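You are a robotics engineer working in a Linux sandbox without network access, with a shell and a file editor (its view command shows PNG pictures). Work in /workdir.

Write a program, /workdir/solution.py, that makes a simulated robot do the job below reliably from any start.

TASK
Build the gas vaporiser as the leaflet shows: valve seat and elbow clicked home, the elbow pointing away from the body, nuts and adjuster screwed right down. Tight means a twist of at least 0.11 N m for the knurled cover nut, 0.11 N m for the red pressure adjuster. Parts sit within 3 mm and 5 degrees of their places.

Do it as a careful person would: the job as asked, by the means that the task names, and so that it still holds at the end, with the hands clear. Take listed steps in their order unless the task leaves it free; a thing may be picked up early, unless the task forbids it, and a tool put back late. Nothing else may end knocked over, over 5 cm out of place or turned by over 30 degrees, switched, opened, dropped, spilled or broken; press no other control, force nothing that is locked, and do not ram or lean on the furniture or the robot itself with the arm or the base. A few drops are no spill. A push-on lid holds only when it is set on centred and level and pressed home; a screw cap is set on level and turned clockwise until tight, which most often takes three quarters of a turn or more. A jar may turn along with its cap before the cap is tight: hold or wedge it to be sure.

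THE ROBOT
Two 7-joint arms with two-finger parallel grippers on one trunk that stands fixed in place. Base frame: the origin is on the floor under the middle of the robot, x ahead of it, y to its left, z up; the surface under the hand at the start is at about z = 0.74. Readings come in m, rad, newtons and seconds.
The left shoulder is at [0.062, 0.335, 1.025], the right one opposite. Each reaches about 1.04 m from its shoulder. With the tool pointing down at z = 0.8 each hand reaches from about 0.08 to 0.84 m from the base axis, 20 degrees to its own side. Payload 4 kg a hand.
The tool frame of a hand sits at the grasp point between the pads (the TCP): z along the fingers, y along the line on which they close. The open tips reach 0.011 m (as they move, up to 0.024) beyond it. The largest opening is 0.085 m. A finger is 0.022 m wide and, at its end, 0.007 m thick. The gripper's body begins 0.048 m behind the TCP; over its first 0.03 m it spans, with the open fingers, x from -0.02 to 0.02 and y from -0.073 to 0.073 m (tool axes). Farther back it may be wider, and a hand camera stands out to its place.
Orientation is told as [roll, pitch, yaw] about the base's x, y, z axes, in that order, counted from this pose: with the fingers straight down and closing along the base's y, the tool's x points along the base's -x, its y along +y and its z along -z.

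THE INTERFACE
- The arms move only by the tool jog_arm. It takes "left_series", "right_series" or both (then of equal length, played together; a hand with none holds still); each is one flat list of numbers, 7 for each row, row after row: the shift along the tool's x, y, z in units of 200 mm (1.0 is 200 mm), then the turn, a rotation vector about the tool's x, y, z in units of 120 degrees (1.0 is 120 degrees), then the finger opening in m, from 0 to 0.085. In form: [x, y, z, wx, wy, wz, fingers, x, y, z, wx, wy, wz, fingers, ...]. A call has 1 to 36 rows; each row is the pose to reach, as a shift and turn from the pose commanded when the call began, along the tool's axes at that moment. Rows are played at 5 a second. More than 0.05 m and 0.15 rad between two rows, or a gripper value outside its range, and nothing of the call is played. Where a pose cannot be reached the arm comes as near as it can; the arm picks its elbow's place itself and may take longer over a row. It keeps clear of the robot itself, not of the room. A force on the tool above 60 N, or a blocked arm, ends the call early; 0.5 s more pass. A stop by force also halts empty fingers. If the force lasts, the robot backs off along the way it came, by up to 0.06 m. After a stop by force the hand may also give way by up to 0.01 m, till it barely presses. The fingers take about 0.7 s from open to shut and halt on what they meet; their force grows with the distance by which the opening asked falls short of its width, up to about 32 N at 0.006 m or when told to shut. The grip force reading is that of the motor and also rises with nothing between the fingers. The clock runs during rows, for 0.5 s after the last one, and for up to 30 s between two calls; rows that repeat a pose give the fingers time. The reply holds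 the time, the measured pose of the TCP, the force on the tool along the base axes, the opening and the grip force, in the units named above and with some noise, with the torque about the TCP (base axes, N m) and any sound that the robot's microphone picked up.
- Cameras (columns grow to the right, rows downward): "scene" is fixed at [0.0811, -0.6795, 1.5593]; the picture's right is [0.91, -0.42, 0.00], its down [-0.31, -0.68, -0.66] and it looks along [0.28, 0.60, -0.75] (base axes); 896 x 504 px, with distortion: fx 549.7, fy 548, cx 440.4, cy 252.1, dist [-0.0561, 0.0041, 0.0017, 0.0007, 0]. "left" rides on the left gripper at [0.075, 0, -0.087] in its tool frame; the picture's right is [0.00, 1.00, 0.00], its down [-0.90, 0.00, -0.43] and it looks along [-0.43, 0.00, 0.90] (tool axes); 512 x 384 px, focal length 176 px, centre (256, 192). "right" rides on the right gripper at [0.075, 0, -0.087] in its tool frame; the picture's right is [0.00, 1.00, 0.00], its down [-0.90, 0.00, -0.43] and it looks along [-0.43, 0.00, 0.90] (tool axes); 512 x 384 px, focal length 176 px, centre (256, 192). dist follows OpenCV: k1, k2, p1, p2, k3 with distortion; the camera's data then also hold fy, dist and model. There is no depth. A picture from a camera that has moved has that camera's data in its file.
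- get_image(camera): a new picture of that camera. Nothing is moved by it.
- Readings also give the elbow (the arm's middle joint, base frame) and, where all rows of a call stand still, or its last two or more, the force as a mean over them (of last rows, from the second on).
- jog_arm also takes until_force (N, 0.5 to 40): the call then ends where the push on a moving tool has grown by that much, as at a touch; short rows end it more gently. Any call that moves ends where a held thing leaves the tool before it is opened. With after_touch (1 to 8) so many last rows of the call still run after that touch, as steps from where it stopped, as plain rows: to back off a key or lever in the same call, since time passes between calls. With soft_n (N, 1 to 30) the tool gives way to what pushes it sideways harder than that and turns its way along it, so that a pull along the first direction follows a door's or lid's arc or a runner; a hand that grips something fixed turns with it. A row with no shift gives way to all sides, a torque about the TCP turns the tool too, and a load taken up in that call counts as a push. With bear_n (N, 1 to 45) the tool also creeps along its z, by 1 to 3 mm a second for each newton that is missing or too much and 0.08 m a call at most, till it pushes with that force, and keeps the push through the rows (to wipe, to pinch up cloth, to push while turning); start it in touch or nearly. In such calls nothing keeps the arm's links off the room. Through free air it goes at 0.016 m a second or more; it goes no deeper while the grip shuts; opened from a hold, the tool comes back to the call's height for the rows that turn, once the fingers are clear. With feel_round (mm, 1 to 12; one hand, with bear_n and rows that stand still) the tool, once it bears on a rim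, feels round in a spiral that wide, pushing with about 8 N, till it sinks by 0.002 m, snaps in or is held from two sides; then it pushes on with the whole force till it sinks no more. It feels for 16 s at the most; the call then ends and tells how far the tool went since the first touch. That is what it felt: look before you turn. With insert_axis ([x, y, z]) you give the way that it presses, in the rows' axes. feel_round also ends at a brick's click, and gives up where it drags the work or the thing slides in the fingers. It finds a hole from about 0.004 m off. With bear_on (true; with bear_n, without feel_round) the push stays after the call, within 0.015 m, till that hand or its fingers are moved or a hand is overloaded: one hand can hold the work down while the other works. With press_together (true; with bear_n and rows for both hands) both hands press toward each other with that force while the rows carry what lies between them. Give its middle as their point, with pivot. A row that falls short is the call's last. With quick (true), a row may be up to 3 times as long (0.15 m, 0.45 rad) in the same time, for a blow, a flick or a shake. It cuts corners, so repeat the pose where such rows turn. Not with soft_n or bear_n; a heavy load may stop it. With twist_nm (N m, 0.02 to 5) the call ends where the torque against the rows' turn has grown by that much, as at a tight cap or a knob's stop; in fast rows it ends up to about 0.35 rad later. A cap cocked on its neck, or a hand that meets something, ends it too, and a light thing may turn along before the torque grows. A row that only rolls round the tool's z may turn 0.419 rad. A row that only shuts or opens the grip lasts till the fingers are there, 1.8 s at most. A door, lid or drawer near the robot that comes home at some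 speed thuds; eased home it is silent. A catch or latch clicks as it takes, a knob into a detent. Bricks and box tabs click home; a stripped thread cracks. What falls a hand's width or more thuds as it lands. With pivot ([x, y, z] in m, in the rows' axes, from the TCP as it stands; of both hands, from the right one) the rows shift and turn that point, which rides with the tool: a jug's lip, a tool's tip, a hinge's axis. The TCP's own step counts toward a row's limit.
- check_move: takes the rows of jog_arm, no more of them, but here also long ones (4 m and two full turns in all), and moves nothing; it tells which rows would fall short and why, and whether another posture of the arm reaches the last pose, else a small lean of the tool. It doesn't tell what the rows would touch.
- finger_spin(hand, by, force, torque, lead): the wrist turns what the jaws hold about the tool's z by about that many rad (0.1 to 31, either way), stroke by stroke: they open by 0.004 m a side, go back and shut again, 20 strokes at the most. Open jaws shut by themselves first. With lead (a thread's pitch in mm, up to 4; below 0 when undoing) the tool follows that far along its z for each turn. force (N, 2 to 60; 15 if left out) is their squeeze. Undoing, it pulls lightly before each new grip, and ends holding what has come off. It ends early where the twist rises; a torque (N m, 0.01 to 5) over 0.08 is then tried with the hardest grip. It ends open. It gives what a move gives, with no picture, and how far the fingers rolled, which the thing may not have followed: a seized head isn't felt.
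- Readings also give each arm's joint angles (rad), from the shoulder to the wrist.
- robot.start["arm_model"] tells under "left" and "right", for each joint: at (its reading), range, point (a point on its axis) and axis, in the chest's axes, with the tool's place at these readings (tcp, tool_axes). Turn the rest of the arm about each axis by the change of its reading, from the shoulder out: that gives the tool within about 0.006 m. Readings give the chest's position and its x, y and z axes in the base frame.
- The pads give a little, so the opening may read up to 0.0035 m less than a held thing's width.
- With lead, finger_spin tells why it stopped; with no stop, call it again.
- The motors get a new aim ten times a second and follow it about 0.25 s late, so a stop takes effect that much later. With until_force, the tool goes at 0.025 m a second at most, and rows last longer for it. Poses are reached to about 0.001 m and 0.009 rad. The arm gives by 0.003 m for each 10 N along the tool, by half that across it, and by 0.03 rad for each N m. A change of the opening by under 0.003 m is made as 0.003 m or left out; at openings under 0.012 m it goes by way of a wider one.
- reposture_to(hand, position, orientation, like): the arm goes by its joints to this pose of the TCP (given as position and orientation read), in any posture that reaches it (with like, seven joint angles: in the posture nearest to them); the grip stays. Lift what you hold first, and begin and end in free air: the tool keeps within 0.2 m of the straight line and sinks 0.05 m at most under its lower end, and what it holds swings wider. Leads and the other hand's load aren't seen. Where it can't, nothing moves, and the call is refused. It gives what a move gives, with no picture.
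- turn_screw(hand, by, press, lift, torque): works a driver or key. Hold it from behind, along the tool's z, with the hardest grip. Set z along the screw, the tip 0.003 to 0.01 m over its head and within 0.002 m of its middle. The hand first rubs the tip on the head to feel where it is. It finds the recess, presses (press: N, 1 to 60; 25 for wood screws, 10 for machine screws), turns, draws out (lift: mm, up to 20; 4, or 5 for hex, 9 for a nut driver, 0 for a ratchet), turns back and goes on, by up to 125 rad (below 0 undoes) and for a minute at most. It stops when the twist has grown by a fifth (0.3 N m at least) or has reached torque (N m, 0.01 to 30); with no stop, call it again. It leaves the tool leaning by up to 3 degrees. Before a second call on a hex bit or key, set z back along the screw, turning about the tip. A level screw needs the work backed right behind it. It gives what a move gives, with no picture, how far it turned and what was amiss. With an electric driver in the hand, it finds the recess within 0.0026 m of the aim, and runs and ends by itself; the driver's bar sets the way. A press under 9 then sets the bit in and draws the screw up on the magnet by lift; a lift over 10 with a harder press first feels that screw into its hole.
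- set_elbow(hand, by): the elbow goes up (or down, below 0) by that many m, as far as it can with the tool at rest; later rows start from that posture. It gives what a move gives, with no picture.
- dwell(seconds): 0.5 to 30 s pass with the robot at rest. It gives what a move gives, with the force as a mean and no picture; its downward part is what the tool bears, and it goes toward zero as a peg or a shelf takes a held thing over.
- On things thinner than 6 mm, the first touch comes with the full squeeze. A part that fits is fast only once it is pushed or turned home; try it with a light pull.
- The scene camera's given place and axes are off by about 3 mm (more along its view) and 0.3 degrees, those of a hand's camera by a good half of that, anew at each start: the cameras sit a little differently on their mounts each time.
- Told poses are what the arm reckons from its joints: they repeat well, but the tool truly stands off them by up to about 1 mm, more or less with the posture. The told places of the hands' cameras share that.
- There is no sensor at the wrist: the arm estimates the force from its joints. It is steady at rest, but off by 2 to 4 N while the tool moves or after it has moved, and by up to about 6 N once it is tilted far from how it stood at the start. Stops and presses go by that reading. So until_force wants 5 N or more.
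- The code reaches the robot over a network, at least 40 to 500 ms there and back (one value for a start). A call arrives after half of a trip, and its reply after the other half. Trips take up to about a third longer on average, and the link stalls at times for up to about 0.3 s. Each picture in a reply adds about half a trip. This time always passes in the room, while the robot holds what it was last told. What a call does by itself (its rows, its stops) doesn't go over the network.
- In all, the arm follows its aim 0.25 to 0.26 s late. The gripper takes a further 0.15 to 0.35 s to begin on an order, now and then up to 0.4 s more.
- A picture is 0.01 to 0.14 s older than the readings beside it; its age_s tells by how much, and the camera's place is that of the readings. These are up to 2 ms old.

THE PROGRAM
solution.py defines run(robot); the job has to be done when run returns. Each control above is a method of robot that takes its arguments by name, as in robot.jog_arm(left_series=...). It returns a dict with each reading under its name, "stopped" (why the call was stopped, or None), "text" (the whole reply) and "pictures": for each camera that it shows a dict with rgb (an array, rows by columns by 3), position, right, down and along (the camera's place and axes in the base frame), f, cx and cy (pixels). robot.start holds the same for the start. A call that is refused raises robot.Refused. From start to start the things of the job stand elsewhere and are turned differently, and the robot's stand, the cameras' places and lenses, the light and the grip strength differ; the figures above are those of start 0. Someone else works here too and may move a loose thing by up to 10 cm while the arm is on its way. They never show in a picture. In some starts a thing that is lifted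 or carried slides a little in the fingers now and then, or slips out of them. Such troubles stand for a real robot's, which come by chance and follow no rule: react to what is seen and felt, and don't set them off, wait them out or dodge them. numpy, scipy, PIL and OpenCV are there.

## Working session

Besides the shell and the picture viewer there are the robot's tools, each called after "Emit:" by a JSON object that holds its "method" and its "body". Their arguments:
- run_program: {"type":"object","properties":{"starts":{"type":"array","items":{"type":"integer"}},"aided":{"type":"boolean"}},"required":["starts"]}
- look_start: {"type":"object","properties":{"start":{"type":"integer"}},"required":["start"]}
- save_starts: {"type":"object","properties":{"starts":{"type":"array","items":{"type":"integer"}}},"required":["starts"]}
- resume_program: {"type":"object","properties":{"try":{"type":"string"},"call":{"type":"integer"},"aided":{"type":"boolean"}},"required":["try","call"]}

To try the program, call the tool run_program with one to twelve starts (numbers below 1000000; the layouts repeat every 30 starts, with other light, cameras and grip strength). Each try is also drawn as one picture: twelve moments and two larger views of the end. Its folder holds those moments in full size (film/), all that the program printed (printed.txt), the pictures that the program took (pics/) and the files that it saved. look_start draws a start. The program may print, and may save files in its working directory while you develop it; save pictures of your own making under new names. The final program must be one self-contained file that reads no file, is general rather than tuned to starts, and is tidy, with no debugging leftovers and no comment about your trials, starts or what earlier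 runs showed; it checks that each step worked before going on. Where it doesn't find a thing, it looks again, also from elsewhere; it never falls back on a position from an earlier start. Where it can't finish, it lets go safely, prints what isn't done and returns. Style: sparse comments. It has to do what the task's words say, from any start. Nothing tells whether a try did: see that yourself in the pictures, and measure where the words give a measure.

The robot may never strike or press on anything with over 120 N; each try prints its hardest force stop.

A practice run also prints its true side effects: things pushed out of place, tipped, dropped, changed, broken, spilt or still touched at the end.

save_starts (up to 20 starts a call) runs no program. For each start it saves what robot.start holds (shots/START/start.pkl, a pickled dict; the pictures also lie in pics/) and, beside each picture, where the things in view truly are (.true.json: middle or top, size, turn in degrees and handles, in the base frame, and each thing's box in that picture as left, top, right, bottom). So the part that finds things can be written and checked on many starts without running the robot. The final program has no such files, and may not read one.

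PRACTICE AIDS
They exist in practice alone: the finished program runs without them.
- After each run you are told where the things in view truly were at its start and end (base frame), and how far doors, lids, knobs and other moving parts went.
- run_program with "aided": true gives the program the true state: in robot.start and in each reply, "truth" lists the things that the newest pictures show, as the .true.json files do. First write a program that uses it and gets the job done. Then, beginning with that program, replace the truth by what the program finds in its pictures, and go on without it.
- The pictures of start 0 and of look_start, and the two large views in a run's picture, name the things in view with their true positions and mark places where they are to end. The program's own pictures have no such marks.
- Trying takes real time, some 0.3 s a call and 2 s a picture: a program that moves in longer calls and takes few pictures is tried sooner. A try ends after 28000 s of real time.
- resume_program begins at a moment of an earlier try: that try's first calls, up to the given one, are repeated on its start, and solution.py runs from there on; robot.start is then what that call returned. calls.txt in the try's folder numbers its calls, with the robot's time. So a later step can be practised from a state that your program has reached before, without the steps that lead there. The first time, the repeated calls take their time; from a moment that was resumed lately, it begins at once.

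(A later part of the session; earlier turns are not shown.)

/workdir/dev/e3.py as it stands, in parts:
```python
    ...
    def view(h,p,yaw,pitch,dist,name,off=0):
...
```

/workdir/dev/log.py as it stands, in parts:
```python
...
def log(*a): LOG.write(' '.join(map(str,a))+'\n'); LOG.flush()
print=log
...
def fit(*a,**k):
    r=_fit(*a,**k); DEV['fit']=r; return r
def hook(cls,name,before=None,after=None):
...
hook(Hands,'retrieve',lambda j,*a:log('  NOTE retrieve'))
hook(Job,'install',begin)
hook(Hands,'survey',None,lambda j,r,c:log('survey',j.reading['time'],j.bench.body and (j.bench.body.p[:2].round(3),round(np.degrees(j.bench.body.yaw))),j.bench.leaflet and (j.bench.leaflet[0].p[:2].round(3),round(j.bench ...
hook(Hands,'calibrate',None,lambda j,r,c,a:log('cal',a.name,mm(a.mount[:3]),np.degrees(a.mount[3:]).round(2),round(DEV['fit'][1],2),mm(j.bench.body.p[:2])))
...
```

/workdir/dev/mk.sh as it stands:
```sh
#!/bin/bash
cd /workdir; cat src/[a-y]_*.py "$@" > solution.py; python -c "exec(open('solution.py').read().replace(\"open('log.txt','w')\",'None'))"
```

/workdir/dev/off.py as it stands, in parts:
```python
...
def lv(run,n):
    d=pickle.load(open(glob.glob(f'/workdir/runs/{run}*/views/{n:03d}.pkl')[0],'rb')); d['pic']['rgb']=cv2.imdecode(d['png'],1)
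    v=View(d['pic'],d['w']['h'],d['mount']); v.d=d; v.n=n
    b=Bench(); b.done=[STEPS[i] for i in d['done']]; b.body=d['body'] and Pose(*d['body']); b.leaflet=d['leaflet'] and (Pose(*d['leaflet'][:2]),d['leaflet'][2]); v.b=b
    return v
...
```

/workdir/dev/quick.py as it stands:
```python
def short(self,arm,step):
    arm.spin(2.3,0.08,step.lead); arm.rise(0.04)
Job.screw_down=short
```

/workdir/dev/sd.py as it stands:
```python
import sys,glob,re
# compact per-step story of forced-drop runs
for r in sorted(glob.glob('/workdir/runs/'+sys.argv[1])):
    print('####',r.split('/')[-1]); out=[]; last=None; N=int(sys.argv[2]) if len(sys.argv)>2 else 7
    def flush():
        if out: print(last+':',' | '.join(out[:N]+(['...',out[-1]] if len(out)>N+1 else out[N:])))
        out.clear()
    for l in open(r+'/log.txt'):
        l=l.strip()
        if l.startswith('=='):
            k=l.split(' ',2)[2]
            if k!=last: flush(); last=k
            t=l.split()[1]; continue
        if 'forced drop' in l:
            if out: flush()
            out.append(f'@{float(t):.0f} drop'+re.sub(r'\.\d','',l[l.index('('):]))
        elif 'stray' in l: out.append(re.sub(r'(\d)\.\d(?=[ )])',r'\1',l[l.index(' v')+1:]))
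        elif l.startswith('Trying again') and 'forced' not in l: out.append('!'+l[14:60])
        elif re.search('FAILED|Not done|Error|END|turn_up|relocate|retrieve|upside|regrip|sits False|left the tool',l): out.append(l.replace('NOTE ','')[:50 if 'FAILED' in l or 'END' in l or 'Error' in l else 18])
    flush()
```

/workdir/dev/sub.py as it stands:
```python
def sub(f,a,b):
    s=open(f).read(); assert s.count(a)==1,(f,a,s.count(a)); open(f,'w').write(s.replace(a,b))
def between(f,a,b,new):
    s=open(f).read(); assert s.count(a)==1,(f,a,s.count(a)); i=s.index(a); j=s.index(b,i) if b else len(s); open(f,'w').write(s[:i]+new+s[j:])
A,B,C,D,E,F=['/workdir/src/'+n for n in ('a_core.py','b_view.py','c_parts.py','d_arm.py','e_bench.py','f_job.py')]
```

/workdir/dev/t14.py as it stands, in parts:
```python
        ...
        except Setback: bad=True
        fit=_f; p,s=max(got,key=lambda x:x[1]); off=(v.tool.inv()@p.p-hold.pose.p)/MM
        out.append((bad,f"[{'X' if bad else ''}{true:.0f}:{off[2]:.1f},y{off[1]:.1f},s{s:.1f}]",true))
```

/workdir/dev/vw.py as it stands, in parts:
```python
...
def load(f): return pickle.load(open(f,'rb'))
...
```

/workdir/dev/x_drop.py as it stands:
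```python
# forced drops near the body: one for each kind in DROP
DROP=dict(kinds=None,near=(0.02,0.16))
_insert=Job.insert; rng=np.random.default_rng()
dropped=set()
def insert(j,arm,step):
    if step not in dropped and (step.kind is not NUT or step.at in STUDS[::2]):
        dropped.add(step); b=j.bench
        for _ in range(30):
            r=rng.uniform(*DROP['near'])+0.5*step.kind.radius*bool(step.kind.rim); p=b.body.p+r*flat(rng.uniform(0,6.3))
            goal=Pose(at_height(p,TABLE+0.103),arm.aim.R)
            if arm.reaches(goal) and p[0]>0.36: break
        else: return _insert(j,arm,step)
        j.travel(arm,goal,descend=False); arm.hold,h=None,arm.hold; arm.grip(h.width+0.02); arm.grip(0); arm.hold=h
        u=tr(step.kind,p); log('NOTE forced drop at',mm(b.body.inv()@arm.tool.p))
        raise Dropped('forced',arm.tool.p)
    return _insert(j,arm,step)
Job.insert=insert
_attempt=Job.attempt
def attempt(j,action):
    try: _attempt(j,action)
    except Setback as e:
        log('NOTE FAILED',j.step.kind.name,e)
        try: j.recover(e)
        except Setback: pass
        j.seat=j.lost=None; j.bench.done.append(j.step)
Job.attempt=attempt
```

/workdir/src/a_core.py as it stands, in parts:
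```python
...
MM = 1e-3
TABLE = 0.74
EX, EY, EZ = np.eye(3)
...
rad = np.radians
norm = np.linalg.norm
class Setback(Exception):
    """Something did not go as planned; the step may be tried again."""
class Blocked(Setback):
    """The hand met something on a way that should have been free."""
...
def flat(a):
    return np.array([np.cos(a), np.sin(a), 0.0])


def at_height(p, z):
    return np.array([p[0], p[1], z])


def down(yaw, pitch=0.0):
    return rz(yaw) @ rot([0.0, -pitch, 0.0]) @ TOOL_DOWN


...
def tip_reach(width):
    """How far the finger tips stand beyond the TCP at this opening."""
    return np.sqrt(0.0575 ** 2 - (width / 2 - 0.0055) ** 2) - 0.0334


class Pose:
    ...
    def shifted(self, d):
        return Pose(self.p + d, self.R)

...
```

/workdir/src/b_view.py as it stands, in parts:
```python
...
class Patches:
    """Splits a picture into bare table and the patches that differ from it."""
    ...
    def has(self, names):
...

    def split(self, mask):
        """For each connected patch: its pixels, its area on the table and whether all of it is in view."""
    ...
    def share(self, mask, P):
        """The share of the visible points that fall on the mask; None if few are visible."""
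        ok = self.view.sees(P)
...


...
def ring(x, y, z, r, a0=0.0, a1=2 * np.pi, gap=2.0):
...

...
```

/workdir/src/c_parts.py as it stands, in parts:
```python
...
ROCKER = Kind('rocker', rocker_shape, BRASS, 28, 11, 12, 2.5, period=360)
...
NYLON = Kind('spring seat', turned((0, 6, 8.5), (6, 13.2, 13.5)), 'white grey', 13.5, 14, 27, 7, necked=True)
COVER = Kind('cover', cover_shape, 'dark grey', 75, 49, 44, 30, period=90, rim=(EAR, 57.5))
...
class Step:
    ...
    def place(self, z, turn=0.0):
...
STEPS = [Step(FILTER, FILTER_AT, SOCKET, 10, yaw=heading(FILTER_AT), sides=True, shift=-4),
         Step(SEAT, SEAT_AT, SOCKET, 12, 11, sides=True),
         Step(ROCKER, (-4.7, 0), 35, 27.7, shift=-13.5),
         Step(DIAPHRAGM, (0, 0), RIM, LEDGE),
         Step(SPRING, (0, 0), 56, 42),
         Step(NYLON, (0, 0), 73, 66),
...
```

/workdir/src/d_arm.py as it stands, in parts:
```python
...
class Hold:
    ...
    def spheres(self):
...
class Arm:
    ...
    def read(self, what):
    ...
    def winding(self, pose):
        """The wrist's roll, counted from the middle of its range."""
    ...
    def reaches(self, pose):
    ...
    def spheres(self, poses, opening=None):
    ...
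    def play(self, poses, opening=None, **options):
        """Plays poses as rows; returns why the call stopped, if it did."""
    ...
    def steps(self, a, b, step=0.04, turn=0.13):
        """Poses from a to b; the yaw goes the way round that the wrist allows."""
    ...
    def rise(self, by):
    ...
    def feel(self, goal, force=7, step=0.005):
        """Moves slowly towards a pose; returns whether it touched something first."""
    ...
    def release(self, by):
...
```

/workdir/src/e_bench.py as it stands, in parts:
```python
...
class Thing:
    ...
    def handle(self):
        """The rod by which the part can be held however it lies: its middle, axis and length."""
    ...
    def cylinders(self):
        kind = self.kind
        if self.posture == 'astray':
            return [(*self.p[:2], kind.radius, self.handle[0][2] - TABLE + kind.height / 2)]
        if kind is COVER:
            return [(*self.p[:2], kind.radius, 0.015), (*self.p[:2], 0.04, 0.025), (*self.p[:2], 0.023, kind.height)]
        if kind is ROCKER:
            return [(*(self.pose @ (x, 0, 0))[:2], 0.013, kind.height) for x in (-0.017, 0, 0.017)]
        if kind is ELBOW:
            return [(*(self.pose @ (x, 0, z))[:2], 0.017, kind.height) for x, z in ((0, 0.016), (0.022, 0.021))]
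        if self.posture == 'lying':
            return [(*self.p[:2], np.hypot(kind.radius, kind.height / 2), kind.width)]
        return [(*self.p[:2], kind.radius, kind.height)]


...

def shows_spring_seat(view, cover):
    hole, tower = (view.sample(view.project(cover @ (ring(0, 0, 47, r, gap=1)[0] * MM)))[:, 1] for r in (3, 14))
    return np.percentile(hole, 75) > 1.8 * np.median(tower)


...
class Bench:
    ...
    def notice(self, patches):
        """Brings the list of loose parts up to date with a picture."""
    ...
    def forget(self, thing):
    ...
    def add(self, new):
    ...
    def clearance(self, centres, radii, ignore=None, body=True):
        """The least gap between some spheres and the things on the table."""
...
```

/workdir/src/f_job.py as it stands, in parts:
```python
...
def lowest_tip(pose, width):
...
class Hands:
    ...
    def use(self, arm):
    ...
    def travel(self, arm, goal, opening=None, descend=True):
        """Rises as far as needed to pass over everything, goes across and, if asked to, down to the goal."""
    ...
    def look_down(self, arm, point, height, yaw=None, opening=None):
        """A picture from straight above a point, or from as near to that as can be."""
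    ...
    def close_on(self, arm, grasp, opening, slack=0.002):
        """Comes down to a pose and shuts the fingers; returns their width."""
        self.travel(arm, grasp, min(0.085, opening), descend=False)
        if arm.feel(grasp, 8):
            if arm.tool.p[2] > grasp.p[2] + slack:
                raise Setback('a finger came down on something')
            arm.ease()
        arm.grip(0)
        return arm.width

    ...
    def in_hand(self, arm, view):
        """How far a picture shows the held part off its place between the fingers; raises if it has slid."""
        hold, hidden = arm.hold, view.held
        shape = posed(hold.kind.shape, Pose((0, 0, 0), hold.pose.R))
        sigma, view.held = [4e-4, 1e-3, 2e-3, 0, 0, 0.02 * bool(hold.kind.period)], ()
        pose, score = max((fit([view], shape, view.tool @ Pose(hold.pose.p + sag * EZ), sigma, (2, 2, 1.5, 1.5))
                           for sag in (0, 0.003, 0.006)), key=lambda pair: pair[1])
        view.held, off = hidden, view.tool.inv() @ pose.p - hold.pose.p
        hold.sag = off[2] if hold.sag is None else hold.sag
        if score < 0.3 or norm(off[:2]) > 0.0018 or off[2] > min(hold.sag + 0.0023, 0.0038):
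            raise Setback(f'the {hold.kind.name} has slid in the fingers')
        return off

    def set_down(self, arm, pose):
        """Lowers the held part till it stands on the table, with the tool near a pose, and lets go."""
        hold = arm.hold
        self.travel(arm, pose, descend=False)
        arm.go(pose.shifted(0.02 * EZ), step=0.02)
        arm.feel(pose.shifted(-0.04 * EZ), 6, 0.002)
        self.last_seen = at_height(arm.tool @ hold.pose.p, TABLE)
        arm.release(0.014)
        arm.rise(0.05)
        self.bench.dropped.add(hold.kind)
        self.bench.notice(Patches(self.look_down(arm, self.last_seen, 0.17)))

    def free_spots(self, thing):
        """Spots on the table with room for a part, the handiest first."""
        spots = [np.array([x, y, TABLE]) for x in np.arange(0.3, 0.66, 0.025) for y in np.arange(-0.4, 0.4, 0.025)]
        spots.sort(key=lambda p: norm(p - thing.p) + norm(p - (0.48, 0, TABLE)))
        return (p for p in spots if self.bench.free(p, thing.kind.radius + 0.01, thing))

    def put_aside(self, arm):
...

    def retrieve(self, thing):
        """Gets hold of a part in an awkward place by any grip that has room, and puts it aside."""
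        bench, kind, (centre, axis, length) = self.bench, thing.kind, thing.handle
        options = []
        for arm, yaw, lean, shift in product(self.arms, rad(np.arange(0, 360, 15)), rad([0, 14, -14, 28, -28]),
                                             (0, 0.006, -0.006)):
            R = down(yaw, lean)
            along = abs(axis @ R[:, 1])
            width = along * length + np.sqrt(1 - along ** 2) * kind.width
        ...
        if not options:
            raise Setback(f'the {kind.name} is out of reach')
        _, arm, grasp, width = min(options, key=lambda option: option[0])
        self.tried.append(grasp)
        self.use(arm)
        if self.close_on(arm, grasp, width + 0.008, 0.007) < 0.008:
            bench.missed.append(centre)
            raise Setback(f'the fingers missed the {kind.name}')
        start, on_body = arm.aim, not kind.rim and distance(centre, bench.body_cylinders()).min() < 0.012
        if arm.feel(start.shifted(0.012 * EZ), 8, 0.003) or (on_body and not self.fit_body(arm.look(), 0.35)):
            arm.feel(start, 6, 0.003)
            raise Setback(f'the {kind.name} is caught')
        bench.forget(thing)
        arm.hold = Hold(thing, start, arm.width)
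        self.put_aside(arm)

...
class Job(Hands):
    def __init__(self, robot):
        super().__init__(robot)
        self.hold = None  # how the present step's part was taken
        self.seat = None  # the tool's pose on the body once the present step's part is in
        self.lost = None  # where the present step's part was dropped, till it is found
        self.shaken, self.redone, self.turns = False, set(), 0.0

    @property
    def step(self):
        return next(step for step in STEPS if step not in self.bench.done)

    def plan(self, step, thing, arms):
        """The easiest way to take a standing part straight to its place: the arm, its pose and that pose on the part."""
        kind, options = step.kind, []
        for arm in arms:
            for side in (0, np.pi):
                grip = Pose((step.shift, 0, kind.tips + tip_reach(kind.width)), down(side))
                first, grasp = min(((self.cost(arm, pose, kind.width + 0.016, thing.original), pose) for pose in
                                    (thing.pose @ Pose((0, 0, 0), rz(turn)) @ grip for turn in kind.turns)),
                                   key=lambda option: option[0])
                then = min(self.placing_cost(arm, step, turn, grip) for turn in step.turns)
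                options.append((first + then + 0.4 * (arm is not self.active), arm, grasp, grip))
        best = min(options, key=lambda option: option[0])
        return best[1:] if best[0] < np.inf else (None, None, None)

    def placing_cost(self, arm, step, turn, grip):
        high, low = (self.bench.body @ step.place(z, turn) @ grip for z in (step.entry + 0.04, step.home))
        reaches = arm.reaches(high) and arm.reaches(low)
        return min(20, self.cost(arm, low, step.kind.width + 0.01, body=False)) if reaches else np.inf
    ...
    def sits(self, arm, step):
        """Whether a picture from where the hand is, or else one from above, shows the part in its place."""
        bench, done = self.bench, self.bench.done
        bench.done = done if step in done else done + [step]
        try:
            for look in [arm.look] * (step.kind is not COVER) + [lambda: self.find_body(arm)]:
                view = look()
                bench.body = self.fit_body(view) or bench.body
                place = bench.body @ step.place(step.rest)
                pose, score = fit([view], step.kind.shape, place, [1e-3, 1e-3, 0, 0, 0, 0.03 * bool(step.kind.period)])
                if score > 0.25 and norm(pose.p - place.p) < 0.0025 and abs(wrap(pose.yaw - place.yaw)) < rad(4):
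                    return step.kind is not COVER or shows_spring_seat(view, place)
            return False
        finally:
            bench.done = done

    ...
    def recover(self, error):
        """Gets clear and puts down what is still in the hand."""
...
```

```bash
cd /workdir && python dev/t14.py '02[12]_*' | cut -c1-170; grep -h "^==\|  sits" runs/0{19,20,21,22}*/log.txt | awk '/^==/{k=$3 $4; next} {s=$7; sub("s","",s); print k,$2,s}' | sort -k1,1 -k3,3n | awk '{if($1!=k){printf "\n%s:",$1; n=0; k=$1} if(n++<7) printf " %s%s",substr($2,1,1),$3}'
```

```text
021_start31 36 spring [-0:-1.5,y0.0,s0.8] [1:-1.1,y-0.0,s0.8] [X0:3.1,y-0.1,s0.7]
021_start33 39 spring [0:-0.8,y0.2,s0.7] [X1:2.4,y0.3,s0.7]
022_start44 99 diaphragm [0:0.4,y0.1,s0.9] [1:0.7,y-0.1,s0.9] [0:0.6,y-0.1,s0.9] [X4:3.8,y0.0,s0.9]
022_start44 166 cover [-0:1.1,y-0.2,s0.7] [0:-0.2,y0.5,s0.7] [-0:-0.8,y0.4,s0.7] [8:0.3,y0.4,s0.4] [8:0.4,y0.6,s0.4] [6:0.7,y0.3,s0.4] [5:0.3,y0.3,s0.4]
022_start44 177 cover [0:-0.9,y0.3,s0.7] [0:0.4,y-0.1,s0.7] [0:-0.3,y-0.0,s0.7] [7:1.0,y-0.2,s0.4] [X7:1.8,y0.7,s0.4]
022_start44 184 cover [X21:7.1,y0.3,s0.3]
022_start44 187 cover [1:-0.4,y0.3,s0.7] [0:0.7,y-0.1,s0.7] [-0:0.9,y-0.1,s0.7] [8:-0.4,y-0.0,s0.4] [7:0.3,y0.0,s0.4] [-0:0.3,y-0.1,s0.7] [-1:-0.7,y0.0,s0.7]
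022_start44 198 cover [0:-0.6,y0.2,s0.7] [-0:-0.5,y-0.0,s0.7] [0:-0.7,y-0.1,s0.7] [7:0.2,y-0.2,s0.4] [7:0.7,y-0.4,s0.4] [1:-0.5,y-0.0,s0.7] [0:-0.8,y-0.0,s0.7]
022_start44 209 cover [-0:-1.1,y0.1,s0.7] [-0:-1.3,y0.1,s0.7] [0:-0.6,y-0.2,s0.7] [6:0.4,y0.1,s0.4] [7:0.4,y-0.3,s0.4] [6:0.3,y-0.1,s0.4] [7:0.2,y-0.1,s0.4]
022_start44 220 cover [-0:-0.4,y0.2,s0.7] [-0:0.4,y-0.0,s0.7] [0:1.0,y-0.3,s0.7] [8:0.8,y-0.1,s0.4] [7:1.0,y-0.4,s0.4] [-0:-0.3,y-0.1,s0.6] [-1:-1.0,y0.1,s0.7]
022_start44 231 cover [0:-0.7,y0.3,s0.6] [0:-0.7,y0.0,s0.7] [-0:-0.8,y0.0,s0.7] [8:1.6,y-0.4,s0.4] [X8:5.8,y0.1,s0.4]
022_start44 430 adjuster [0:0.2,y0.2,s0.6] [0:0.2,y-1.0,s0.6] [-0:0.4,y0.4,s0.6] [-0:0.3,y-0.9,s0.6] [-0:-0.0,y-0.3,s0.6] [0:0.1,y-1.2,s0.6] [-0:0.2,y-0.2,s0.5] [0:0.4,y-
022_start44 475 adjuster [-0:0.6,y-0.2,s0.6] [-0:1.0,y-0.5,s0.6] [-0:1.2,y-0.1,s0.6] [0:0.8,y-0.6,s0.6] [-0:1.1,y-0.6,s0.6] [-0:0.9,y-0.7,s0.6] [-0:1.1,y-0.2,s0.6] [-0:1.
022_start46 183 spring [-0:-1.3,y-0.1,s0.8] [X-0:1.7,y0.4,s0.7]
022_start46 187 spring [-0:-1.3,y-0.1,s0.8] [0:-1.3,y0.0,s0.8] [0:-1.3,y0.0,s0.8] [5:-0.3,y0.1,s0.7] [5:-0.3,y-0.1,s0.7] [5:-0.3,y0.1,s0.7] [5:-0.3,y-0.1,s0.7]
022_start46 361 nut [0:0.1,y-0.0,s0.9] [-0:0.2,y0.0,s0.9] [-0:0.2,y0.1,s0.8] [-0:0.2,y-0.0,s0.9] [0:0.2,y0.1,s0.9] [0:0.2,y0.0,s0.9] [-0:0.3,y0.1,s0.8] [-0:0.2,y0.0,s0.9]
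022_start48 243 cover [-1:-1.4,y0.1,s0.7] [X0:0.9,y-0.0,s0.7]
022_start49 55 rocker [1:0.2,y-0.2,s0.9] [3:0.5,y0.1,s0.9] [2:0.4,y0.0,s0.9]
022_start49 170 adjuster [X-0:9.4,y-0.7,s0.6]

cover: T0.44 T0.45 T0.45 T0.45 T0.46 T0.47 T0.54
diaphragm: T0.43 T0.52 T0.55 T0.55 T0.55 T0.55 T0.55
elbow: F0.00 T0.60 T0.60 T0.62 T0.63 T0.64 T0.64
filter: T0.43 T0.46 T0.50 T0.50 T0.53 T0.54 T0.55
rocker: T0.87 T0.87 T0.89 T0.90 T0.91 T0.91 T0.91
spring: T0.65 T0.66 T0.67 T0.67 T0.68 T0.70 T0.71
springseat: T0.48 T0.55 T0.59 T0.67 T0.71 T0.81 T0.81
valveseat: T0.75 T0.75 T0.76 T0.76 T0.79 T0.79 T0.81
```

```bash
cd /workdir && cat > /tmp/p.py <<'EOF'
exec(open('/workdir/dev/sub.py').read())
between(E,"    @property\n    def handle(self):","    @property\n    def cylinders",'''    @property
    def middle(self):
        return self.pose @ (0, 0, self.kind.height / 2)

    @property
    def handles(self):
        """The rods by which the part can be held however it lies: their middle, axis and length."""
        kind, pose = self.kind, self.pose
        if kind is ROCKER:
            return [(pose @ (x, 0, 0.005), pose.R[:, 0], 0.022) for x in (-0.016, 0.022)]
        foot = kind.tips if kind.rim else 0.0
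        return [(pose @ (0, 0, (foot + kind.height) / 2), pose.R[:, 2], kind.height - foot)]

''')
sub(E,"self.handle[0][2] - TABLE + kind.height / 2","self.middle[2] - TABLE + kind.height / 2")
sub(E,"def shows_spring_seat(view, cover):","""def shows_bare_spring(view, seat):
    patches = Patches(view)
    return (patches.share(patches.has('blue'), seat @ (ring(0, 0, 6, 10.8)[0] * MM)) or 0) > 0.25


def shows_spring_seat(view, cover):""")
sub(F,"""                    return step.kind is not COVER or shows_spring_seat(view, place)
""","""                    if step.kind is NYLON:
                        return not shows_bare_spring(view, place)
                    return step.kind is not COVER or shows_spring_seat(view, place)
""")
between(F,"    def retrieve(self, thing):","        start, on_body =",'''    def drag_out(self, arm, thing):
        """Draws a part that lies too close to something for a grip into the open, with the finger tips on its top."""
        bench, low = self.bench, thing.middle
        top = at_height(low, 2 * low[2] - TABLE)
        way = 0.04 * max((flat(a) for a in rad(np.arange(0, 360, 15))), key=lambda d: sum(
            min(0.02, bench.clearance((low + k * d)[None], np.zeros(1), thing)) for k in (0.006, 0.012, 0.025, 0.04)))
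        touches = [Pose(top + k * way, down(yaw, lean)) @ Pose((0, 0, -tip_reach(0)))
                   for k, yaw, lean in product((0, 0.1), rad(np.arange(0, 360, 15)), rad([0, 14, -14, 28, -28]))]
        touch = max((pose for pose in touches if arm.reaches(pose) and arm.reaches(pose.shifted(way))), default=None,
                    key=lambda pose: min(0.004, bench.clearance(*arm.spheres([pose], 0), thing)) - pose.R[2, 2] / 100)
        if touch is None:
            raise Setback(f'the {thing.kind.name} is out of reach')
        self.travel(arm, touch, 0, descend=False)
        arm.feel(touch.shifted(-0.005 * EZ), 6, 0.003)
        arm.play(arm.steps(arm.aim, arm.aim.shifted(way), 0.004), bear_n=5)
        bench.forget(thing)
        self.leave(arm, thing.kind, thing.p + way)

    def retrieve(self, thing):
        """Gets hold of a part in an awkward place by any grip that has room, and puts it aside."""
        bench, kind, options = self.bench, thing.kind, []
        for arm, (centre, axis, length), yaw, lean, shift in product(
                self.arms, thing.handles, rad(np.arange(0, 360, 15)), rad([0, 14, -14, 28, -28]), (0, 0.006, -0.006)):
            R = down(yaw, lean)
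            along = abs(axis @ R[:, 1])
            width = along * length + np.sqrt(1 - along ** 2) * kind.width
            grasp = Pose(centre, R) @ Pose((shift, 0, 0.004 - tip_reach(width)))
            grasp = grasp.shifted(max(0, TABLE + 0.002 - lowest_tip(grasp, width)) * EZ)
            if arm.reaches(grasp) and arm.reaches(grasp.shifted(0.06 * EZ)):
                gap = bench.clearance(*arm.spheres([grasp], width + 0.008), thing)
                cost = 400 * max(0, 0.005 - gap) + 60 * abs(shift) + 3 * min(along, 1.1 - along)
                cost += 4 * norm(np.cross(axis, R[:, 2])) if kind.rim else abs(lean)
                cost += 20 * along * (kind is ROCKER)
                cost += sum(norm(old.p - grasp.p) < 0.01 and abs(old.R[:, 1] @ R[:, 1]) > 0.9 for old in self.tried)
                options.append((cost + (arm.winding(grasp) / rad(150)) ** 4, arm, grasp, width, centre))
        if not options:
            raise Setback(f'the {kind.name} is out of reach')
        _, arm, grasp, width, centre = min(options, key=lambda option: option[0])
        self.tried.append(grasp)
        self.use(arm)
        try:
            found = self.close_on(arm, grasp, width + 0.008, 0.007)
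        except Blocked:
            if norm(thing.p - bench.body.p) < 0.06 or thing.middle[2] > TABLE + 0.02:
                raise
            return self.drag_out(arm, thing)
        if found < 0.008:
            bench.missed.append(centre)
            raise Setback(f'the fingers missed the {kind.name}')
''')
sub(F,"raise Setback('a finger came down on something')","raise Blocked('a finger came down on something')")
between(F,"        self.last_seen = at_height(arm.tool @ hold.pose.p, TABLE)","    def free_spots",'''        arm.release(0.014)
        self.leave(arm, hold.kind, arm.tool @ hold.pose.p)

    def leave(self, arm, kind, p):
        """Rises from a part that has been moved and looks how it has come to lie."""
        self.last_seen = at_height(p, TABLE)
        arm.rise(0.05)
        self.bench.dropped.add(kind)
        self.bench.notice(Patches(self.look_down(arm, self.last_seen, 0.17)))

''')
sub(F,"""        pose, score = max((fit([view], shape, view.tool @ Pose(hold.pose.p + sag * EZ), sigma, (2, 2, 1.5, 1.5))
                           for sag in (0, 0.003, 0.006)), key=lambda pair: pair[1])
""","""        fits = [fit([view], shape, view.tool @ Pose(hold.pose.p + sag * EZ), sigma, (2, 2, 1.5, 1.5))
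                for sag in (0, 0.003, 0.006)]
        pose, score = fits[np.argmax([score for _, score in fits] - np.array([0, 0.03, 0.06]))]
""")
sub('/workdir/dev/t14.py',"p,s=max(got,key=lambda x:x[1])","p,s=got[np.argmax([s for _,s in got]-np.array([0,.03,.06]))]")
sub('/workdir/dev/log.py',"hook(Job,'install',begin)","hook(Job,'install',begin)\nhook(Hands,'drag_out',lambda j,*a:log('  NOTE drag_out'))")
sub('/workdir/dev/sd.py',"turn_up|","turn_up|drag_out|")
EOF
python /tmp/p.py && python dev/t14.py '0[12][0129]_*' | grep -v "022_start4[46] [1-4].. [can]" | cut -c1-120; cat > /tmp/c.py <<'EOF'
exec(open('/workdir/dev/off.py').read())
out={4:[],5:[]}
for r in sorted(glob.glob('/workdir/runs/02[01]_*')):
    run=r.split('/')[-1]
    for f in sorted(glob.glob(r+'/views/*.pkl')):
        d=pickle.load(open(f,'rb')); n=len(d['done'])-1
        if n in out and ('sits' in d['by'] or 'find_body' in d['by']):
            v=lv(run+'/../'+run,int(f[-7:-4])); P=Patches(v); seat=v.b.body@STEPS[5].place(0.066)
            out[n].append(P.share(P.has('blue'),seat@(ring(0,0,6,10.8)[0]*MM)))
for k,v in out.items(): print(k,sum(x is None for x in v),np.round(np.percentile([x for x in v if x is not None],[0,5,25,50,95,100]),2),len(v))
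EOF
python /tmp/c.py
```

```text
019_start5 78 nut [20:0.5,y-1.4,s0.4]
019_start7 26 rocker [21:0.9,y-0.5,s0.6]
020_start11 129 diaphragm [0:0.3,y0.2,s0.9] [X3:4.3,y0.0,s0.9] [X4:4.1,y-0.1,s0.9] [X4:2.8,y0.0,s0.9] [X4:2.9,y-0.0,s1.0
020_start12 59 nut [4:3.7,y0.2,s0.8]
020_start13 46 cover [-0:-0.4,y-0.2,s0.6] [X3:2.3,y-0.1,s0.7] [X3:2.3,y-0.2,s0.6]
020_start15 59 cover [0:-0.4,y-0.2,s0.7] [X4:4.8,y0.1,s0.7] [X4:5.1,y-0.0,s0.7] [X5:3.6,y0.2,s0.7] [X6:3.4,y0.2,s0.7] [X
020_start6 48 rocker [0:0.6,y-0.0,s0.9] [3:0.7,y0.2,s0.9] [2:0.7,y0.1,s0.9]
022_start44 99 diaphragm [0:0.3,y0.1,s0.9] [1:0.7,y-0.1,s0.9] [0:0.6,y-0.1,s0.9] [X4:3.6,y0.0,s0.9]
022_start46 183 spring [-0:-1.3,y-0.1,s0.8] [X-0:1.6,y0.3,s0.7]
022_start46 187 spring [-0:-1.3,y-0.1,s0.8] [0:-1.3,y0.0,s0.8] [0:-1.3,y0.0,s0.8] [5:-0.3,y0.1,s0.7] [5:-0.3,y-0.1,s0.7]
022_start49 55 rocker [1:0.2,y-0.2,s0.9] [3:0.3,y0.2,s0.9] [2:0.4,y0.0,s0.9]
4 0 [0.45 0.65 0.73 0.83 1.   1.  ] 48
5 0 [0. 0. 0. 0. 0. 0.] 53
```

```bash
cd /workdir && python - <<'EOF'
exec(open('/workdir/dev/sub.py').read())
X='/workdir/dev/x_drop.py'
sub(X,"near=(0.02,0.16)","near=(0.03,0.10)")
between(X,"        try: j.recover(e)","Job.attempt=attempt","        raise\n")
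EOF
bash dev/mk.sh dev/log.py dev/quick.py dev/x_drop.py
```

```text
(no output)
```

Emit:
{"method": "run_program", "body": {"starts": [60,61,62,63,64,65,66,67,68,69], "aided": true}}

```text
start 60: the program ran to its end; ended at 1085 s after 378 calls; force stops 0; side effects: none; picture: runs/023_start60/film.png
truly, at the start (base frame, m): vaporiser body middle [0.485, -0.033, 0.768], turned 178.0 degrees; bronze filter thimble middle [0.462, 0.238, 0.751], turned -157.0 degrees; valve rocker middle [0.517, 0.137, 0.745], turned 85.0 degrees; orange bossed diaphragm middle [0.327, 0.125, 0.749], turned -73.0 degrees; blue main spring middle [0.506, 0.263, 0.755], turned 131.0 degrees; nylon spring seat middle [0.34, 0.285, 0.747], turned -82.0 degrees; black tower cover middle [0.514, -0.27, 0.764], turned -84.0 degrees; brass valve seat middle [0.544, 0.191, 0.748], turned -170.0 degrees; knurled cover nut middle [0.258, -0.066, 0.746], turned 60.0 degrees; knurled cover nut middle [0.292, -0.252, 0.746], turned 112.0 degrees; knurled cover nut middle [0.377, -0.206, 0.746], turned -146.0 degrees; knurled cover nut middle [0.362, -0.435, 0.746], turned 117.0 degrees; red pressure adjuster middle [0.492, -0.163, 0.751], turned -43.0 degrees; green outlet elbow middle [0.5, -0.421, 0.751], turned -121.0 degrees; vaporiser leaflet middle [0.703, -0.13, 0.873], turned -89.0 degrees
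truly, at the end (base frame, m): vaporiser body middle [0.485, -0.032, 0.768], turned 180.0 degrees; bronze filter thimble middle [0.475, -0.049, 0.761], turned 116.0 degrees; valve rocker middle [0.517, 0.137, 0.745], turned 85.0 degrees; orange bossed diaphragm middle [0.327, 0.125, 0.749], turned -73.0 degrees; blue main spring middle [0.506, 0.263, 0.755], turned 131.0 degrees; nylon spring seat middle [0.34, 0.285, 0.747], turned -82.0 degrees; black tower cover middle [0.514, -0.27, 0.764], turned -84.0 degrees; brass valve seat middle [0.564, -0.02, 0.759], turned 177.0 degrees; knurled cover nut middle [0.258, -0.066, 0.746], turned 60.0 degrees; knurled cover nut middle [0.292, -0.252, 0.746], turned 112.0 degrees; knurled cover nut middle [0.377, -0.206, 0.746], turned -146.0 degrees; knurled cover nut middle [0.362, -0.435, 0.746], turned 117.0 degrees; red pressure adjuster middle [0.492, -0.163, 0.751], turned -43.0 degrees; green outlet elbow middle [0.5, -0.421, 0.751], turned -121.0 degrees

start 61: the program ran to its end; ended at 554 s after 258 calls; force stops 0; side effects: none; picture: runs/023_start61/film.png
truly, at the start (base frame, m): vaporiser body middle [0.448, -0.004, 0.768], turned -90.0 degrees; bronze filter thimble middle [0.272, -0.048, 0.751], turned 56.0 degrees; valve rocker middle [0.406, 0.218, 0.745], turned -125.0 degrees; orange bossed diaphragm middle [0.509, 0.211, 0.749], turned 81.0 degrees; blue main spring middle [0.41, 0.134, 0.755], turned -27.0 degrees; nylon spring seat middle [0.412, 0.324, 0.747], turned -174.0 degrees; black tower cover middle [0.484, -0.209, 0.764], turned -84.0 degrees; brass valve seat middle [0.584, 0.057, 0.748], turned 25.0 degrees; knurled cover nut middle [0.304, -0.182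, 0.746], turned -67.0 degrees; knurled cover nut middle [0.388, -0.143, 0.746], turned -122.0 degrees; knurled cover nut middle [0.305, -0.245, 0.746], turned -7.0 degrees; knurled cover nut middle [0.402, -0.343, 0.746], turned 136.0 degrees; red pressure adjuster middle [0.573, -0.035, 0.751], turned 34.0 degrees; green outlet elbow middle [0.529, -0.372, 0.751], turned -166.0 degrees; vaporiser leaflet middle [0.727, 0.05, 0.873], turned -92.0 degrees
truly, at the end (base frame, m): vaporiser body middle [0.448, -0.005, 0.768], turned -87.0 degrees; bronze filter thimble middle [0.465, -0.014, 0.761], turned 100.0 degrees; valve rocker middle [0.406, 0.218, 0.745], turned -125.0 degrees; orange bossed diaphragm middle [0.509, 0.211, 0.749], turned 81.0 degrees; blue main spring middle [0.41, 0.134, 0.755], turned -27.0 degrees; nylon spring seat middle [0.412, 0.324, 0.747], turned -174.0 degrees; black tower cover middle [0.484, -0.209, 0.764], turned -84.0 degrees; brass valve seat middle [0.564, 0.079, 0.747], turned 108.0 degrees; knurled cover nut middle [0.304, -0.182, 0.746], turned -67.0 degrees; knurled cover nut middle [0.388, -0.143, 0.746], turned -122.0 degrees; knurled cover nut middle [0.305, -0.245, 0.746], turned -7.0 degrees; knurled cover nut middle [0.402, -0.343, 0.746], turned 136.0 degrees; red pressure adjuster middle [0.573, -0.035, 0.751], turned 34.0 degrees; green outlet elbow middle [0.529, -0.372, 0.751], turned -166.0 degrees

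start 62: the program ran to its end; ended at 1865 s after 643 calls; force stops 0; side effects: none; picture: runs/023_start62/film.png
truly, at the start (base frame, m): vaporiser body middle [0.489, 0.021, 0.768], turned -90.0 degrees; bronze filter thimble middle [0.515, 0.173, 0.751], turned -149.0 degrees; valve rocker middle [0.49, 0.414, 0.745], turned 108.0 degrees; orange bossed diaphragm middle [0.348, 0.19, 0.749], turned 98.0 degrees; blue main spring middle [0.497, 0.241, 0.755], turned -96.0 degrees; nylon spring seat middle [0.484, 0.341, 0.747], turned 161.0 degrees; black tower cover middle [0.65, -0.292, 0.764], turned 29.0 degrees; brass valve seat middle [0.586, 0.092, 0.748], turned -51.0 degrees; knurled cover nut middle [0.391, -0.078, 0.746], turned 85.0 degrees; knurled cover nut middle [0.333, -0.104, 0.746], turned 94.0 degrees; knurled cover nut middle [0.49, -0.152, 0.746], turned 113.0 degrees; knurled cover nut middle [0.405, -0.246, 0.746], turned 79.0 degrees; red pressure adjuster middle [0.59, -0.05, 0.751], turned 90.0 degrees; green outlet elbow middle [0.45, -0.306, 0.751], turned 155.0 degrees; vaporiser leaflet middle [0.721, 0.032, 0.873], turned -88.0 degrees
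truly, at the end (base frame, m): vaporiser body middle [0.489, 0.021, 0.768], turned -90.0 degrees; bronze filter thimble middle [0.506, 0.011, 0.761], turned 101.0 degrees; valve rocker middle [0.59, -0.071, 0.752], turned 21.0 degrees; orange bossed diaphragm middle [0.348, 0.19, 0.749], turned 98.0 degrees; blue main spring middle [0.497, 0.241, 0.755], turned -96.0 degrees; nylon spring seat middle [0.484, 0.341, 0.747], turned 161.0 degrees; black tower cover middle [0.65, -0.292, 0.764], turned 29.0 degrees; brass valve seat middle [0.478, 0.051, 0.759], turned -113.0 degrees; knurled cover nut middle [0.391, -0.078, 0.746], turned 85.0 degrees; knurled cover nut middle [0.333, -0.104, 0.746], turned 94.0 degrees; knurled cover nut middle [0.49, -0.152, 0.746], turned 113.0 degrees; knurled cover nut middle [0.405, -0.246, 0.746], turned 79.0 degrees; red pressure adjuster middle [0.588, -0.05, 0.751], turned 89.0 degrees; green outlet elbow middle [0.45, -0.306, 0.751], turned 155.0 degrees

start 63: the program ran to its end; ended at 669 s after 260 calls; force stops 0; side effects: none; picture: runs/023_start63/film.png
truly, at the start (base frame, m): vaporiser body middle [0.514, 0.04, 0.768], turned -92.0 degrees; bronze filter thimble middle [0.609, 0.237, 0.751], turned 152.0 degrees; valve rocker middle [0.659, 0.358, 0.745], turned 72.0 degrees; orange bossed diaphragm middle [0.342, 0.06, 0.749], turned -178.0 degrees; blue main spring middle [0.44, 0.311, 0.755], turned -2.0 degrees; nylon spring seat middle [0.355, 0.239, 0.747], turned -144.0 degrees; black tower cover middle [0.565, -0.167, 0.764], turned 140.0 degrees; brass valve seat middle [0.547, 0.228, 0.748], turned 89.0 degrees; knurled cover nut middle [0.447, -0.095, 0.746], turned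 35.0 degrees; knurled cover nut middle [0.348, -0.141, 0.746], turned -16.0 degrees; knurled cover nut middle [0.291, -0.178, 0.746], turned 130.0 degrees; knurled cover nut middle [0.333, -0.266, 0.746], turned -84.0 degrees; red pressure adjuster middle [0.626, -0.007, 0.751], turned -5.0 degrees; green outlet elbow middle [0.468, -0.296, 0.751], turned -59.0 degrees; vaporiser leaflet middle [0.802, 0.062, 0.873], turned -84.0 degrees
truly, at the end (base frame, m): vaporiser body middle [0.513, 0.04, 0.768], turned -91.0 degrees; bronze filter thimble middle [0.529, 0.029, 0.761], turned -144.0 degrees; valve rocker middle [0.659, 0.358, 0.745], turned 72.0 degrees; orange bossed diaphragm middle [0.342, 0.06, 0.749], turned -178.0 degrees; blue main spring middle [0.44, 0.311, 0.755], turned -2.0 degrees; nylon spring seat middle [0.355, 0.239, 0.747], turned -144.0 degrees; black tower cover middle [0.565, -0.167, 0.764], turned 140.0 degrees; brass valve seat middle [0.471, 0.042, 0.758], turned 69.0 degrees; knurled cover nut middle [0.447, -0.095, 0.746], turned 35.0 degrees; knurled cover nut middle [0.348, -0.141, 0.746], turned -16.0 degrees; knurled cover nut middle [0.291, -0.178, 0.746], turned 130.0 degrees; knurled cover nut middle [0.333, -0.266, 0.746], turned -84.0 degrees; red pressure adjuster middle [0.626, -0.007, 0.751], turned -5.0 degrees; green outlet elbow middle [0.468, -0.296, 0.751], turned -59.0 degrees

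start 64: the program ran to its end; ended at 4052 s after 2576 calls; force stops 0; side effects: none; picture: runs/023_start64/film.png
truly, at the start (base frame, m): vaporiser body middle [0.519, 0.017, 0.768], turned -80.0 degrees; bronze filter thimble middle [0.333, 0.321, 0.751], turned 50.0 degrees; valve rocker middle [0.326, 0.218, 0.745], turned -39.0 degrees; orange bossed diaphragm middle [0.616, 0.333, 0.749], turned -86.0 degrees; blue main spring middle [0.336, -0.066, 0.755], turned 20.0 degrees; nylon spring seat middle [0.417, 0.251, 0.747], turned -12.0 degrees; black tower cover middle [0.52, -0.238, 0.764], turned -91.0 degrees; brass valve seat middle [0.536, 0.168, 0.748], turned -143.0 degrees; knurled cover nut middle [0.399, -0.065, 0.746], turned 55.0 degrees; knurled cover nut middle [0.332, -0.218, 0.746], turned 88.0 degrees; knurled cover nut middle [0.371, -0.142, 0.746], turned 106.0 degrees; knurled cover nut middle [0.419, -0.253, 0.746], turned -82.0 degrees; red pressure adjuster middle [0.64, -0.128, 0.751], turned 144.0 degrees; green outlet elbow middle [0.62, -0.307, 0.751], turned -66.0 degrees; vaporiser leaflet middle [0.801, -0.041, 0.873], turned -89.0 degrees
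truly, at the end (base frame, m): vaporiser body middle [0.52, 0.018, 0.768], turned -79.0 degrees; nylon spring seat middle [0.508, 0.021, 0.813], turned 116.0 degrees; black tower cover middle [0.508, 0.02, 0.806], turned -80.0 degrees; knurled cover nut middle [0.562, -0.017, 0.802], turned 173.0 degrees; knurled cover nut middle [0.471, -0.034, 0.802], turned -24.0 degrees; knurled cover nut middle [0.454, 0.057, 0.802], turned -7.0 degrees; knurled cover nut middle [0.545, 0.074, 0.802], turned -62.0 degrees; red pressure adjuster middle [0.508, 0.02, 0.838], turned 85.0 degrees; green outlet elbow middle [0.377, -0.161, 0.756], turned -79.0 degrees

start 65: the program ran to its end; ended at 2080 s after 803 calls; force stops 0; side effects: none; picture: runs/023_start65/film.png
truly, at the start (base frame, m): vaporiser body middle [0.422, -0.019, 0.768], turned -84.0 degrees; bronze filter thimble middle [0.302, 0.428, 0.751], turned 145.0 degrees; valve rocker middle [0.491, 0.15, 0.745], turned -30.0 degrees; orange bossed diaphragm middle [0.333, 0.18, 0.749], turned -141.0 degrees; blue main spring middle [0.502, 0.243, 0.755], turned 158.0 degrees; nylon spring seat middle [0.542, 0.299, 0.747], turned 160.0 degrees; black tower cover middle [0.536, -0.209, 0.764], turned -78.0 degrees; brass valve seat middle [0.561, 0.155, 0.748], turned 90.0 degrees; knurled cover nut middle [0.289, -0.098, 0.746], turned -157.0 degrees; knurled cover nut middle [0.267, -0.184, 0.746], turned -115.0 degrees; knurled cover nut middle [0.335, -0.184, 0.746], turned -13.0 degrees; knurled cover nut middle [0.308, -0.249, 0.746], turned -67.0 degrees; red pressure adjuster middle [0.534, 0.031, 0.751], turned -118.0 degrees; green outlet elbow middle [0.418, -0.257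, 0.751], turned 90.0 degrees; vaporiser leaflet middle [0.74, -0.048, 0.873], turned -96.0 degrees
truly, at the end (base frame, m): vaporiser body middle [0.422, -0.019, 0.768], turned -84.0 degrees; bronze filter thimble middle [0.439, -0.027, 0.761], turned 71.0 degrees; valve rocker middle [0.429, 0.01, 0.763], turned 142.0 degrees; orange bossed diaphragm middle [0.333, 0.18, 0.749], turned -141.0 degrees; blue main spring middle [0.502, 0.243, 0.755], turned 158.0 degrees; nylon spring seat middle [0.542, 0.299, 0.747], turned 160.0 degrees; black tower cover middle [0.536, -0.209, 0.764], turned -78.0 degrees; brass valve seat middle [0.407, 0.01, 0.759], turned 146.0 degrees; knurled cover nut middle [0.289, -0.098, 0.746], turned -157.0 degrees; knurled cover nut middle [0.267, -0.184, 0.746], turned -115.0 degrees; knurled cover nut middle [0.335, -0.184, 0.746], turned -13.0 degrees; red pressure adjuster middle [0.535, 0.031, 0.751], turned -120.0 degrees; green outlet elbow middle [0.418, -0.257, 0.751], turned 90.0 degrees

start 66: the program ran to its end; ended at 2463 s after 1249 calls; force stops 0; side effects: none; picture: runs/023_start66/film.png
truly, at the start (base frame, m): vaporiser body middle [0.557, 0.157, 0.768], turned -84.0 degrees; bronze filter thimble middle [0.47, 0.549, 0.751], turned -140.0 degrees; valve rocker middle [0.495, 0.312, 0.745], turned -152.0 degrees; orange bossed diaphragm middle [0.355, 0.079, 0.749], turned 45.0 degrees; blue main spring middle [0.527, 0.385, 0.755], turned -80.0 degrees; nylon spring seat middle [0.354, 0.337, 0.747], turned 77.0 degrees; black tower cover middle [0.676, -0.169, 0.764], turned -82.0 degrees; brass valve seat middle [0.562, 0.305, 0.748], turned 54.0 degrees; knurled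 cover nut middle [0.572, -0.021, 0.746], turned -138.0 degrees; knurled cover nut middle [0.568, -0.095, 0.746], turned 16.0 degrees; knurled cover nut middle [0.477, -0.132, 0.746], turned -156.0 degrees; knurled cover nut middle [0.54, -0.212, 0.746], turned -48.0 degrees; red pressure adjuster middle [0.502, 0.048, 0.751], turned 97.0 degrees; green outlet elbow middle [0.599, -0.304, 0.751], turned 144.0 degrees; vaporiser leaflet middle [0.792, 0.152, 0.873], turned -97.0 degrees
truly, at the end (base frame, m): vaporiser body middle [0.569, 0.148, 0.768], turned -86.0 degrees; black tower cover middle [0.557, 0.151, 0.806], turned 4.0 degrees; knurled cover nut middle [0.514, 0.102, 0.802], turned 15.0 degrees; knurled cover nut middle [0.606, 0.108, 0.802], turned -92.0 degrees; knurled cover nut middle [0.508, 0.193, 0.802], turned 97.0 degrees; knurled cover nut middle [0.6, 0.2, 0.802], turned 106.0 degrees; red pressure adjuster middle [0.557, 0.151, 0.838], turned -8.0 degrees; green outlet elbow middle [0.563, 0.057, 0.78], turned -86.0 degrees

start 67: the program ran to its end; ended at 503 s after 204 calls; force stops 0; side effects: none; picture: runs/023_start67/film.png
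truly, at the start (base frame, m): vaporiser body middle [0.473, 0.101, 0.768], turned -91.0 degrees; bronze filter thimble middle [0.47, 0.371, 0.751], turned -45.0 degrees; valve rocker middle [0.408, 0.53, 0.745], turned -141.0 degrees; orange bossed diaphragm middle [0.27, 0.083, 0.749], turned -96.0 degrees; blue main spring middle [0.562, 0.269, 0.755], turned -31.0 degrees; nylon spring seat middle [0.359, 0.265, 0.747], turned -28.0 degrees; black tower cover middle [0.521, -0.107, 0.764], turned 25.0 degrees; brass valve seat middle [0.503, 0.28, 0.748], turned 49.0 degrees; knurled cover nut middle [0.367, 0.002, 0.746], turned -37.0 degrees; knurled cover nut middle [0.334, -0.121, 0.746], turned 71.0 degrees; knurled cover nut middle [0.403, -0.199, 0.746], turned -32.0 degrees; knurled cover nut middle [0.485, -0.228, 0.746], turned -138.0 degrees; red pressure adjuster middle [0.561, 0.0, 0.751], turned 80.0 degrees; green outlet elbow middle [0.468, -0.327, 0.751], turned 4.0 degrees; vaporiser leaflet middle [0.737, -0.003, 0.873], turned -90.0 degrees
truly, at the end (base frame, m): vaporiser body middle [0.473, 0.103, 0.768], turned -89.0 degrees; bronze filter thimble middle [0.49, 0.093, 0.761], turned -10.0 degrees; valve rocker middle [0.408, 0.53, 0.745], turned -141.0 degrees; orange bossed diaphragm middle [0.27, 0.083, 0.749], turned -96.0 degrees; blue main spring middle [0.562, 0.269, 0.755], turned -31.0 degrees; nylon spring seat middle [0.359, 0.265, 0.747], turned -28.0 degrees; black tower cover middle [0.521, -0.107, 0.764], turned 25.0 degrees; brass valve seat middle [0.485, 0.121, 0.757], turned -108.0 degrees; knurled cover nut middle [0.367, 0.002, 0.746], turned -37.0 degrees; knurled cover nut middle [0.334, -0.121, 0.746], turned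 71.0 degrees; knurled cover nut middle [0.403, -0.199, 0.746], turned -32.0 degrees; knurled cover nut middle [0.485, -0.228, 0.746], turned -138.0 degrees; red pressure adjuster middle [0.561, 0.0, 0.751], turned 80.0 degrees; green outlet elbow middle [0.468, -0.327, 0.751], turned 4.0 degrees

start 68: the program ran to its end; ended at 2134 s after 1097 calls; force stops 0; side effects: none; picture: runs/023_start68/film.png
truly, at the start (base frame, m): vaporiser body middle [0.567, -0.004, 0.768], turned -90.0 degrees; bronze filter thimble middle [0.554, 0.163, 0.751], turned 73.0 degrees; valve rocker middle [0.415, 0.33, 0.745], turned 68.0 degrees; orange bossed diaphragm middle [0.414, 0.166, 0.749], turned -111.0 degrees; blue main spring middle [0.654, 0.307, 0.755], turned 150.0 degrees; nylon spring seat middle [0.598, 0.202, 0.747], turned -67.0 degrees; black tower cover middle [0.602, -0.208, 0.764], turned -95.0 degrees; brass valve seat middle [0.663, 0.171, 0.748], turned -86.0 degrees; knurled cover nut middle [0.448, -0.097, 0.746], turned -99.0 degrees; knurled cover nut middle [0.372, -0.073, 0.746], turned 97.0 degrees; knurled cover nut middle [0.376, -0.221, 0.746], turned 74.0 degrees; knurled cover nut middle [0.495, -0.265, 0.746], turned -26.0 degrees; red pressure adjuster middle [0.647, 0.018, 0.751], turned 118.0 degrees; green outlet elbow middle [0.606, -0.372, 0.751], turned 0.0 degrees; vaporiser leaflet middle [0.815, 0.013, 0.873], turned -92.0 degrees
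truly, at the end (base frame, m): vaporiser body middle [0.567, -0.005, 0.768], turned -91.0 degrees; black tower cover middle [0.556, -0.001, 0.806], turned -91.0 degrees; knurled cover nut middle [0.601, -0.048, 0.802], turned 102.0 degrees; knurled cover nut middle [0.511, 0.045, 0.802], turned -5.0 degrees; knurled cover nut middle [0.509, -0.047, 0.802], turned -35.0 degrees; knurled cover nut middle [0.603, 0.044, 0.802], turned -156.0 degrees; red pressure adjuster middle [0.556, -0.001, 0.838], turned 126.0 degrees; green outlet elbow middle [0.554, -0.095, 0.78], turned -91.0 degrees

start 69: the program ran to its end; ended at 2436 s after 870 calls; force stops 0; side effects: none; picture: runs/023_start69/film.png
truly, at the start (base frame, m): vaporiser body middle [0.466, 0.096, 0.768], turned -90.0 degrees; bronze filter thimble middle [0.5, 0.22, 0.751], turned 59.0 degrees; valve rocker middle [0.4, 0.31, 0.745], turned 109.0 degrees; orange bossed diaphragm middle [0.308, 0.153, 0.749], turned 95.0 degrees; blue main spring middle [0.498, 0.409, 0.755], turned 94.0 degrees; nylon spring seat middle [0.311, 0.42, 0.747], turned -65.0 degrees; black tower cover middle [0.52, -0.133, 0.764], turned 176.0 degrees; brass valve seat middle [0.596, 0.192, 0.748], turned -88.0 degrees; knurled cover nut middle [0.423, -0.065, 0.746], turned -141.0 degrees; knurled cover nut middle [0.375, -0.037, 0.746], turned 100.0 degrees; knurled cover nut middle [0.332, -0.155, 0.746], turned -66.0 degrees; knurled cover nut middle [0.38, -0.238, 0.746], turned 150.0 degrees; red pressure adjuster middle [0.583, 0.085, 0.751], turned -29.0 degrees; green outlet elbow middle [0.479, -0.29, 0.756], turned -40.0 degrees; vaporiser leaflet middle [0.719, 0.129, 0.873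], turned -89.0 degrees
truly, at the end (base frame, m): vaporiser body middle [0.466, 0.096, 0.768], turned -90.0 degrees; bronze filter thimble middle [0.483, 0.086, 0.761], turned 8.0 degrees; valve rocker middle [0.4, 0.311, 0.745], turned 113.0 degrees; orange bossed diaphragm middle [0.308, 0.153, 0.749], turned 95.0 degrees; blue main spring middle [0.498, 0.409, 0.755], turned 94.0 degrees; nylon spring seat middle [0.311, 0.42, 0.747], turned -65.0 degrees; black tower cover middle [0.52, -0.133, 0.764], turned 176.0 degrees; brass valve seat middle [0.401, 0.139, 0.748], turned 53.0 degrees; knurled cover nut middle [0.423, -0.065, 0.746], turned -141.0 degrees; knurled cover nut middle [0.375, -0.037, 0.746], turned 100.0 degrees; knurled cover nut middle [0.332, -0.155, 0.746], turned -66.0 degrees; knurled cover nut middle [0.38, -0.238, 0.746], turned 150.0 degrees; red pressure adjuster middle [0.583, 0.085, 0.751], turned -29.0 degrees; green outlet elbow middle [0.479, -0.29, 0.756], turned -40.0 degrees
```

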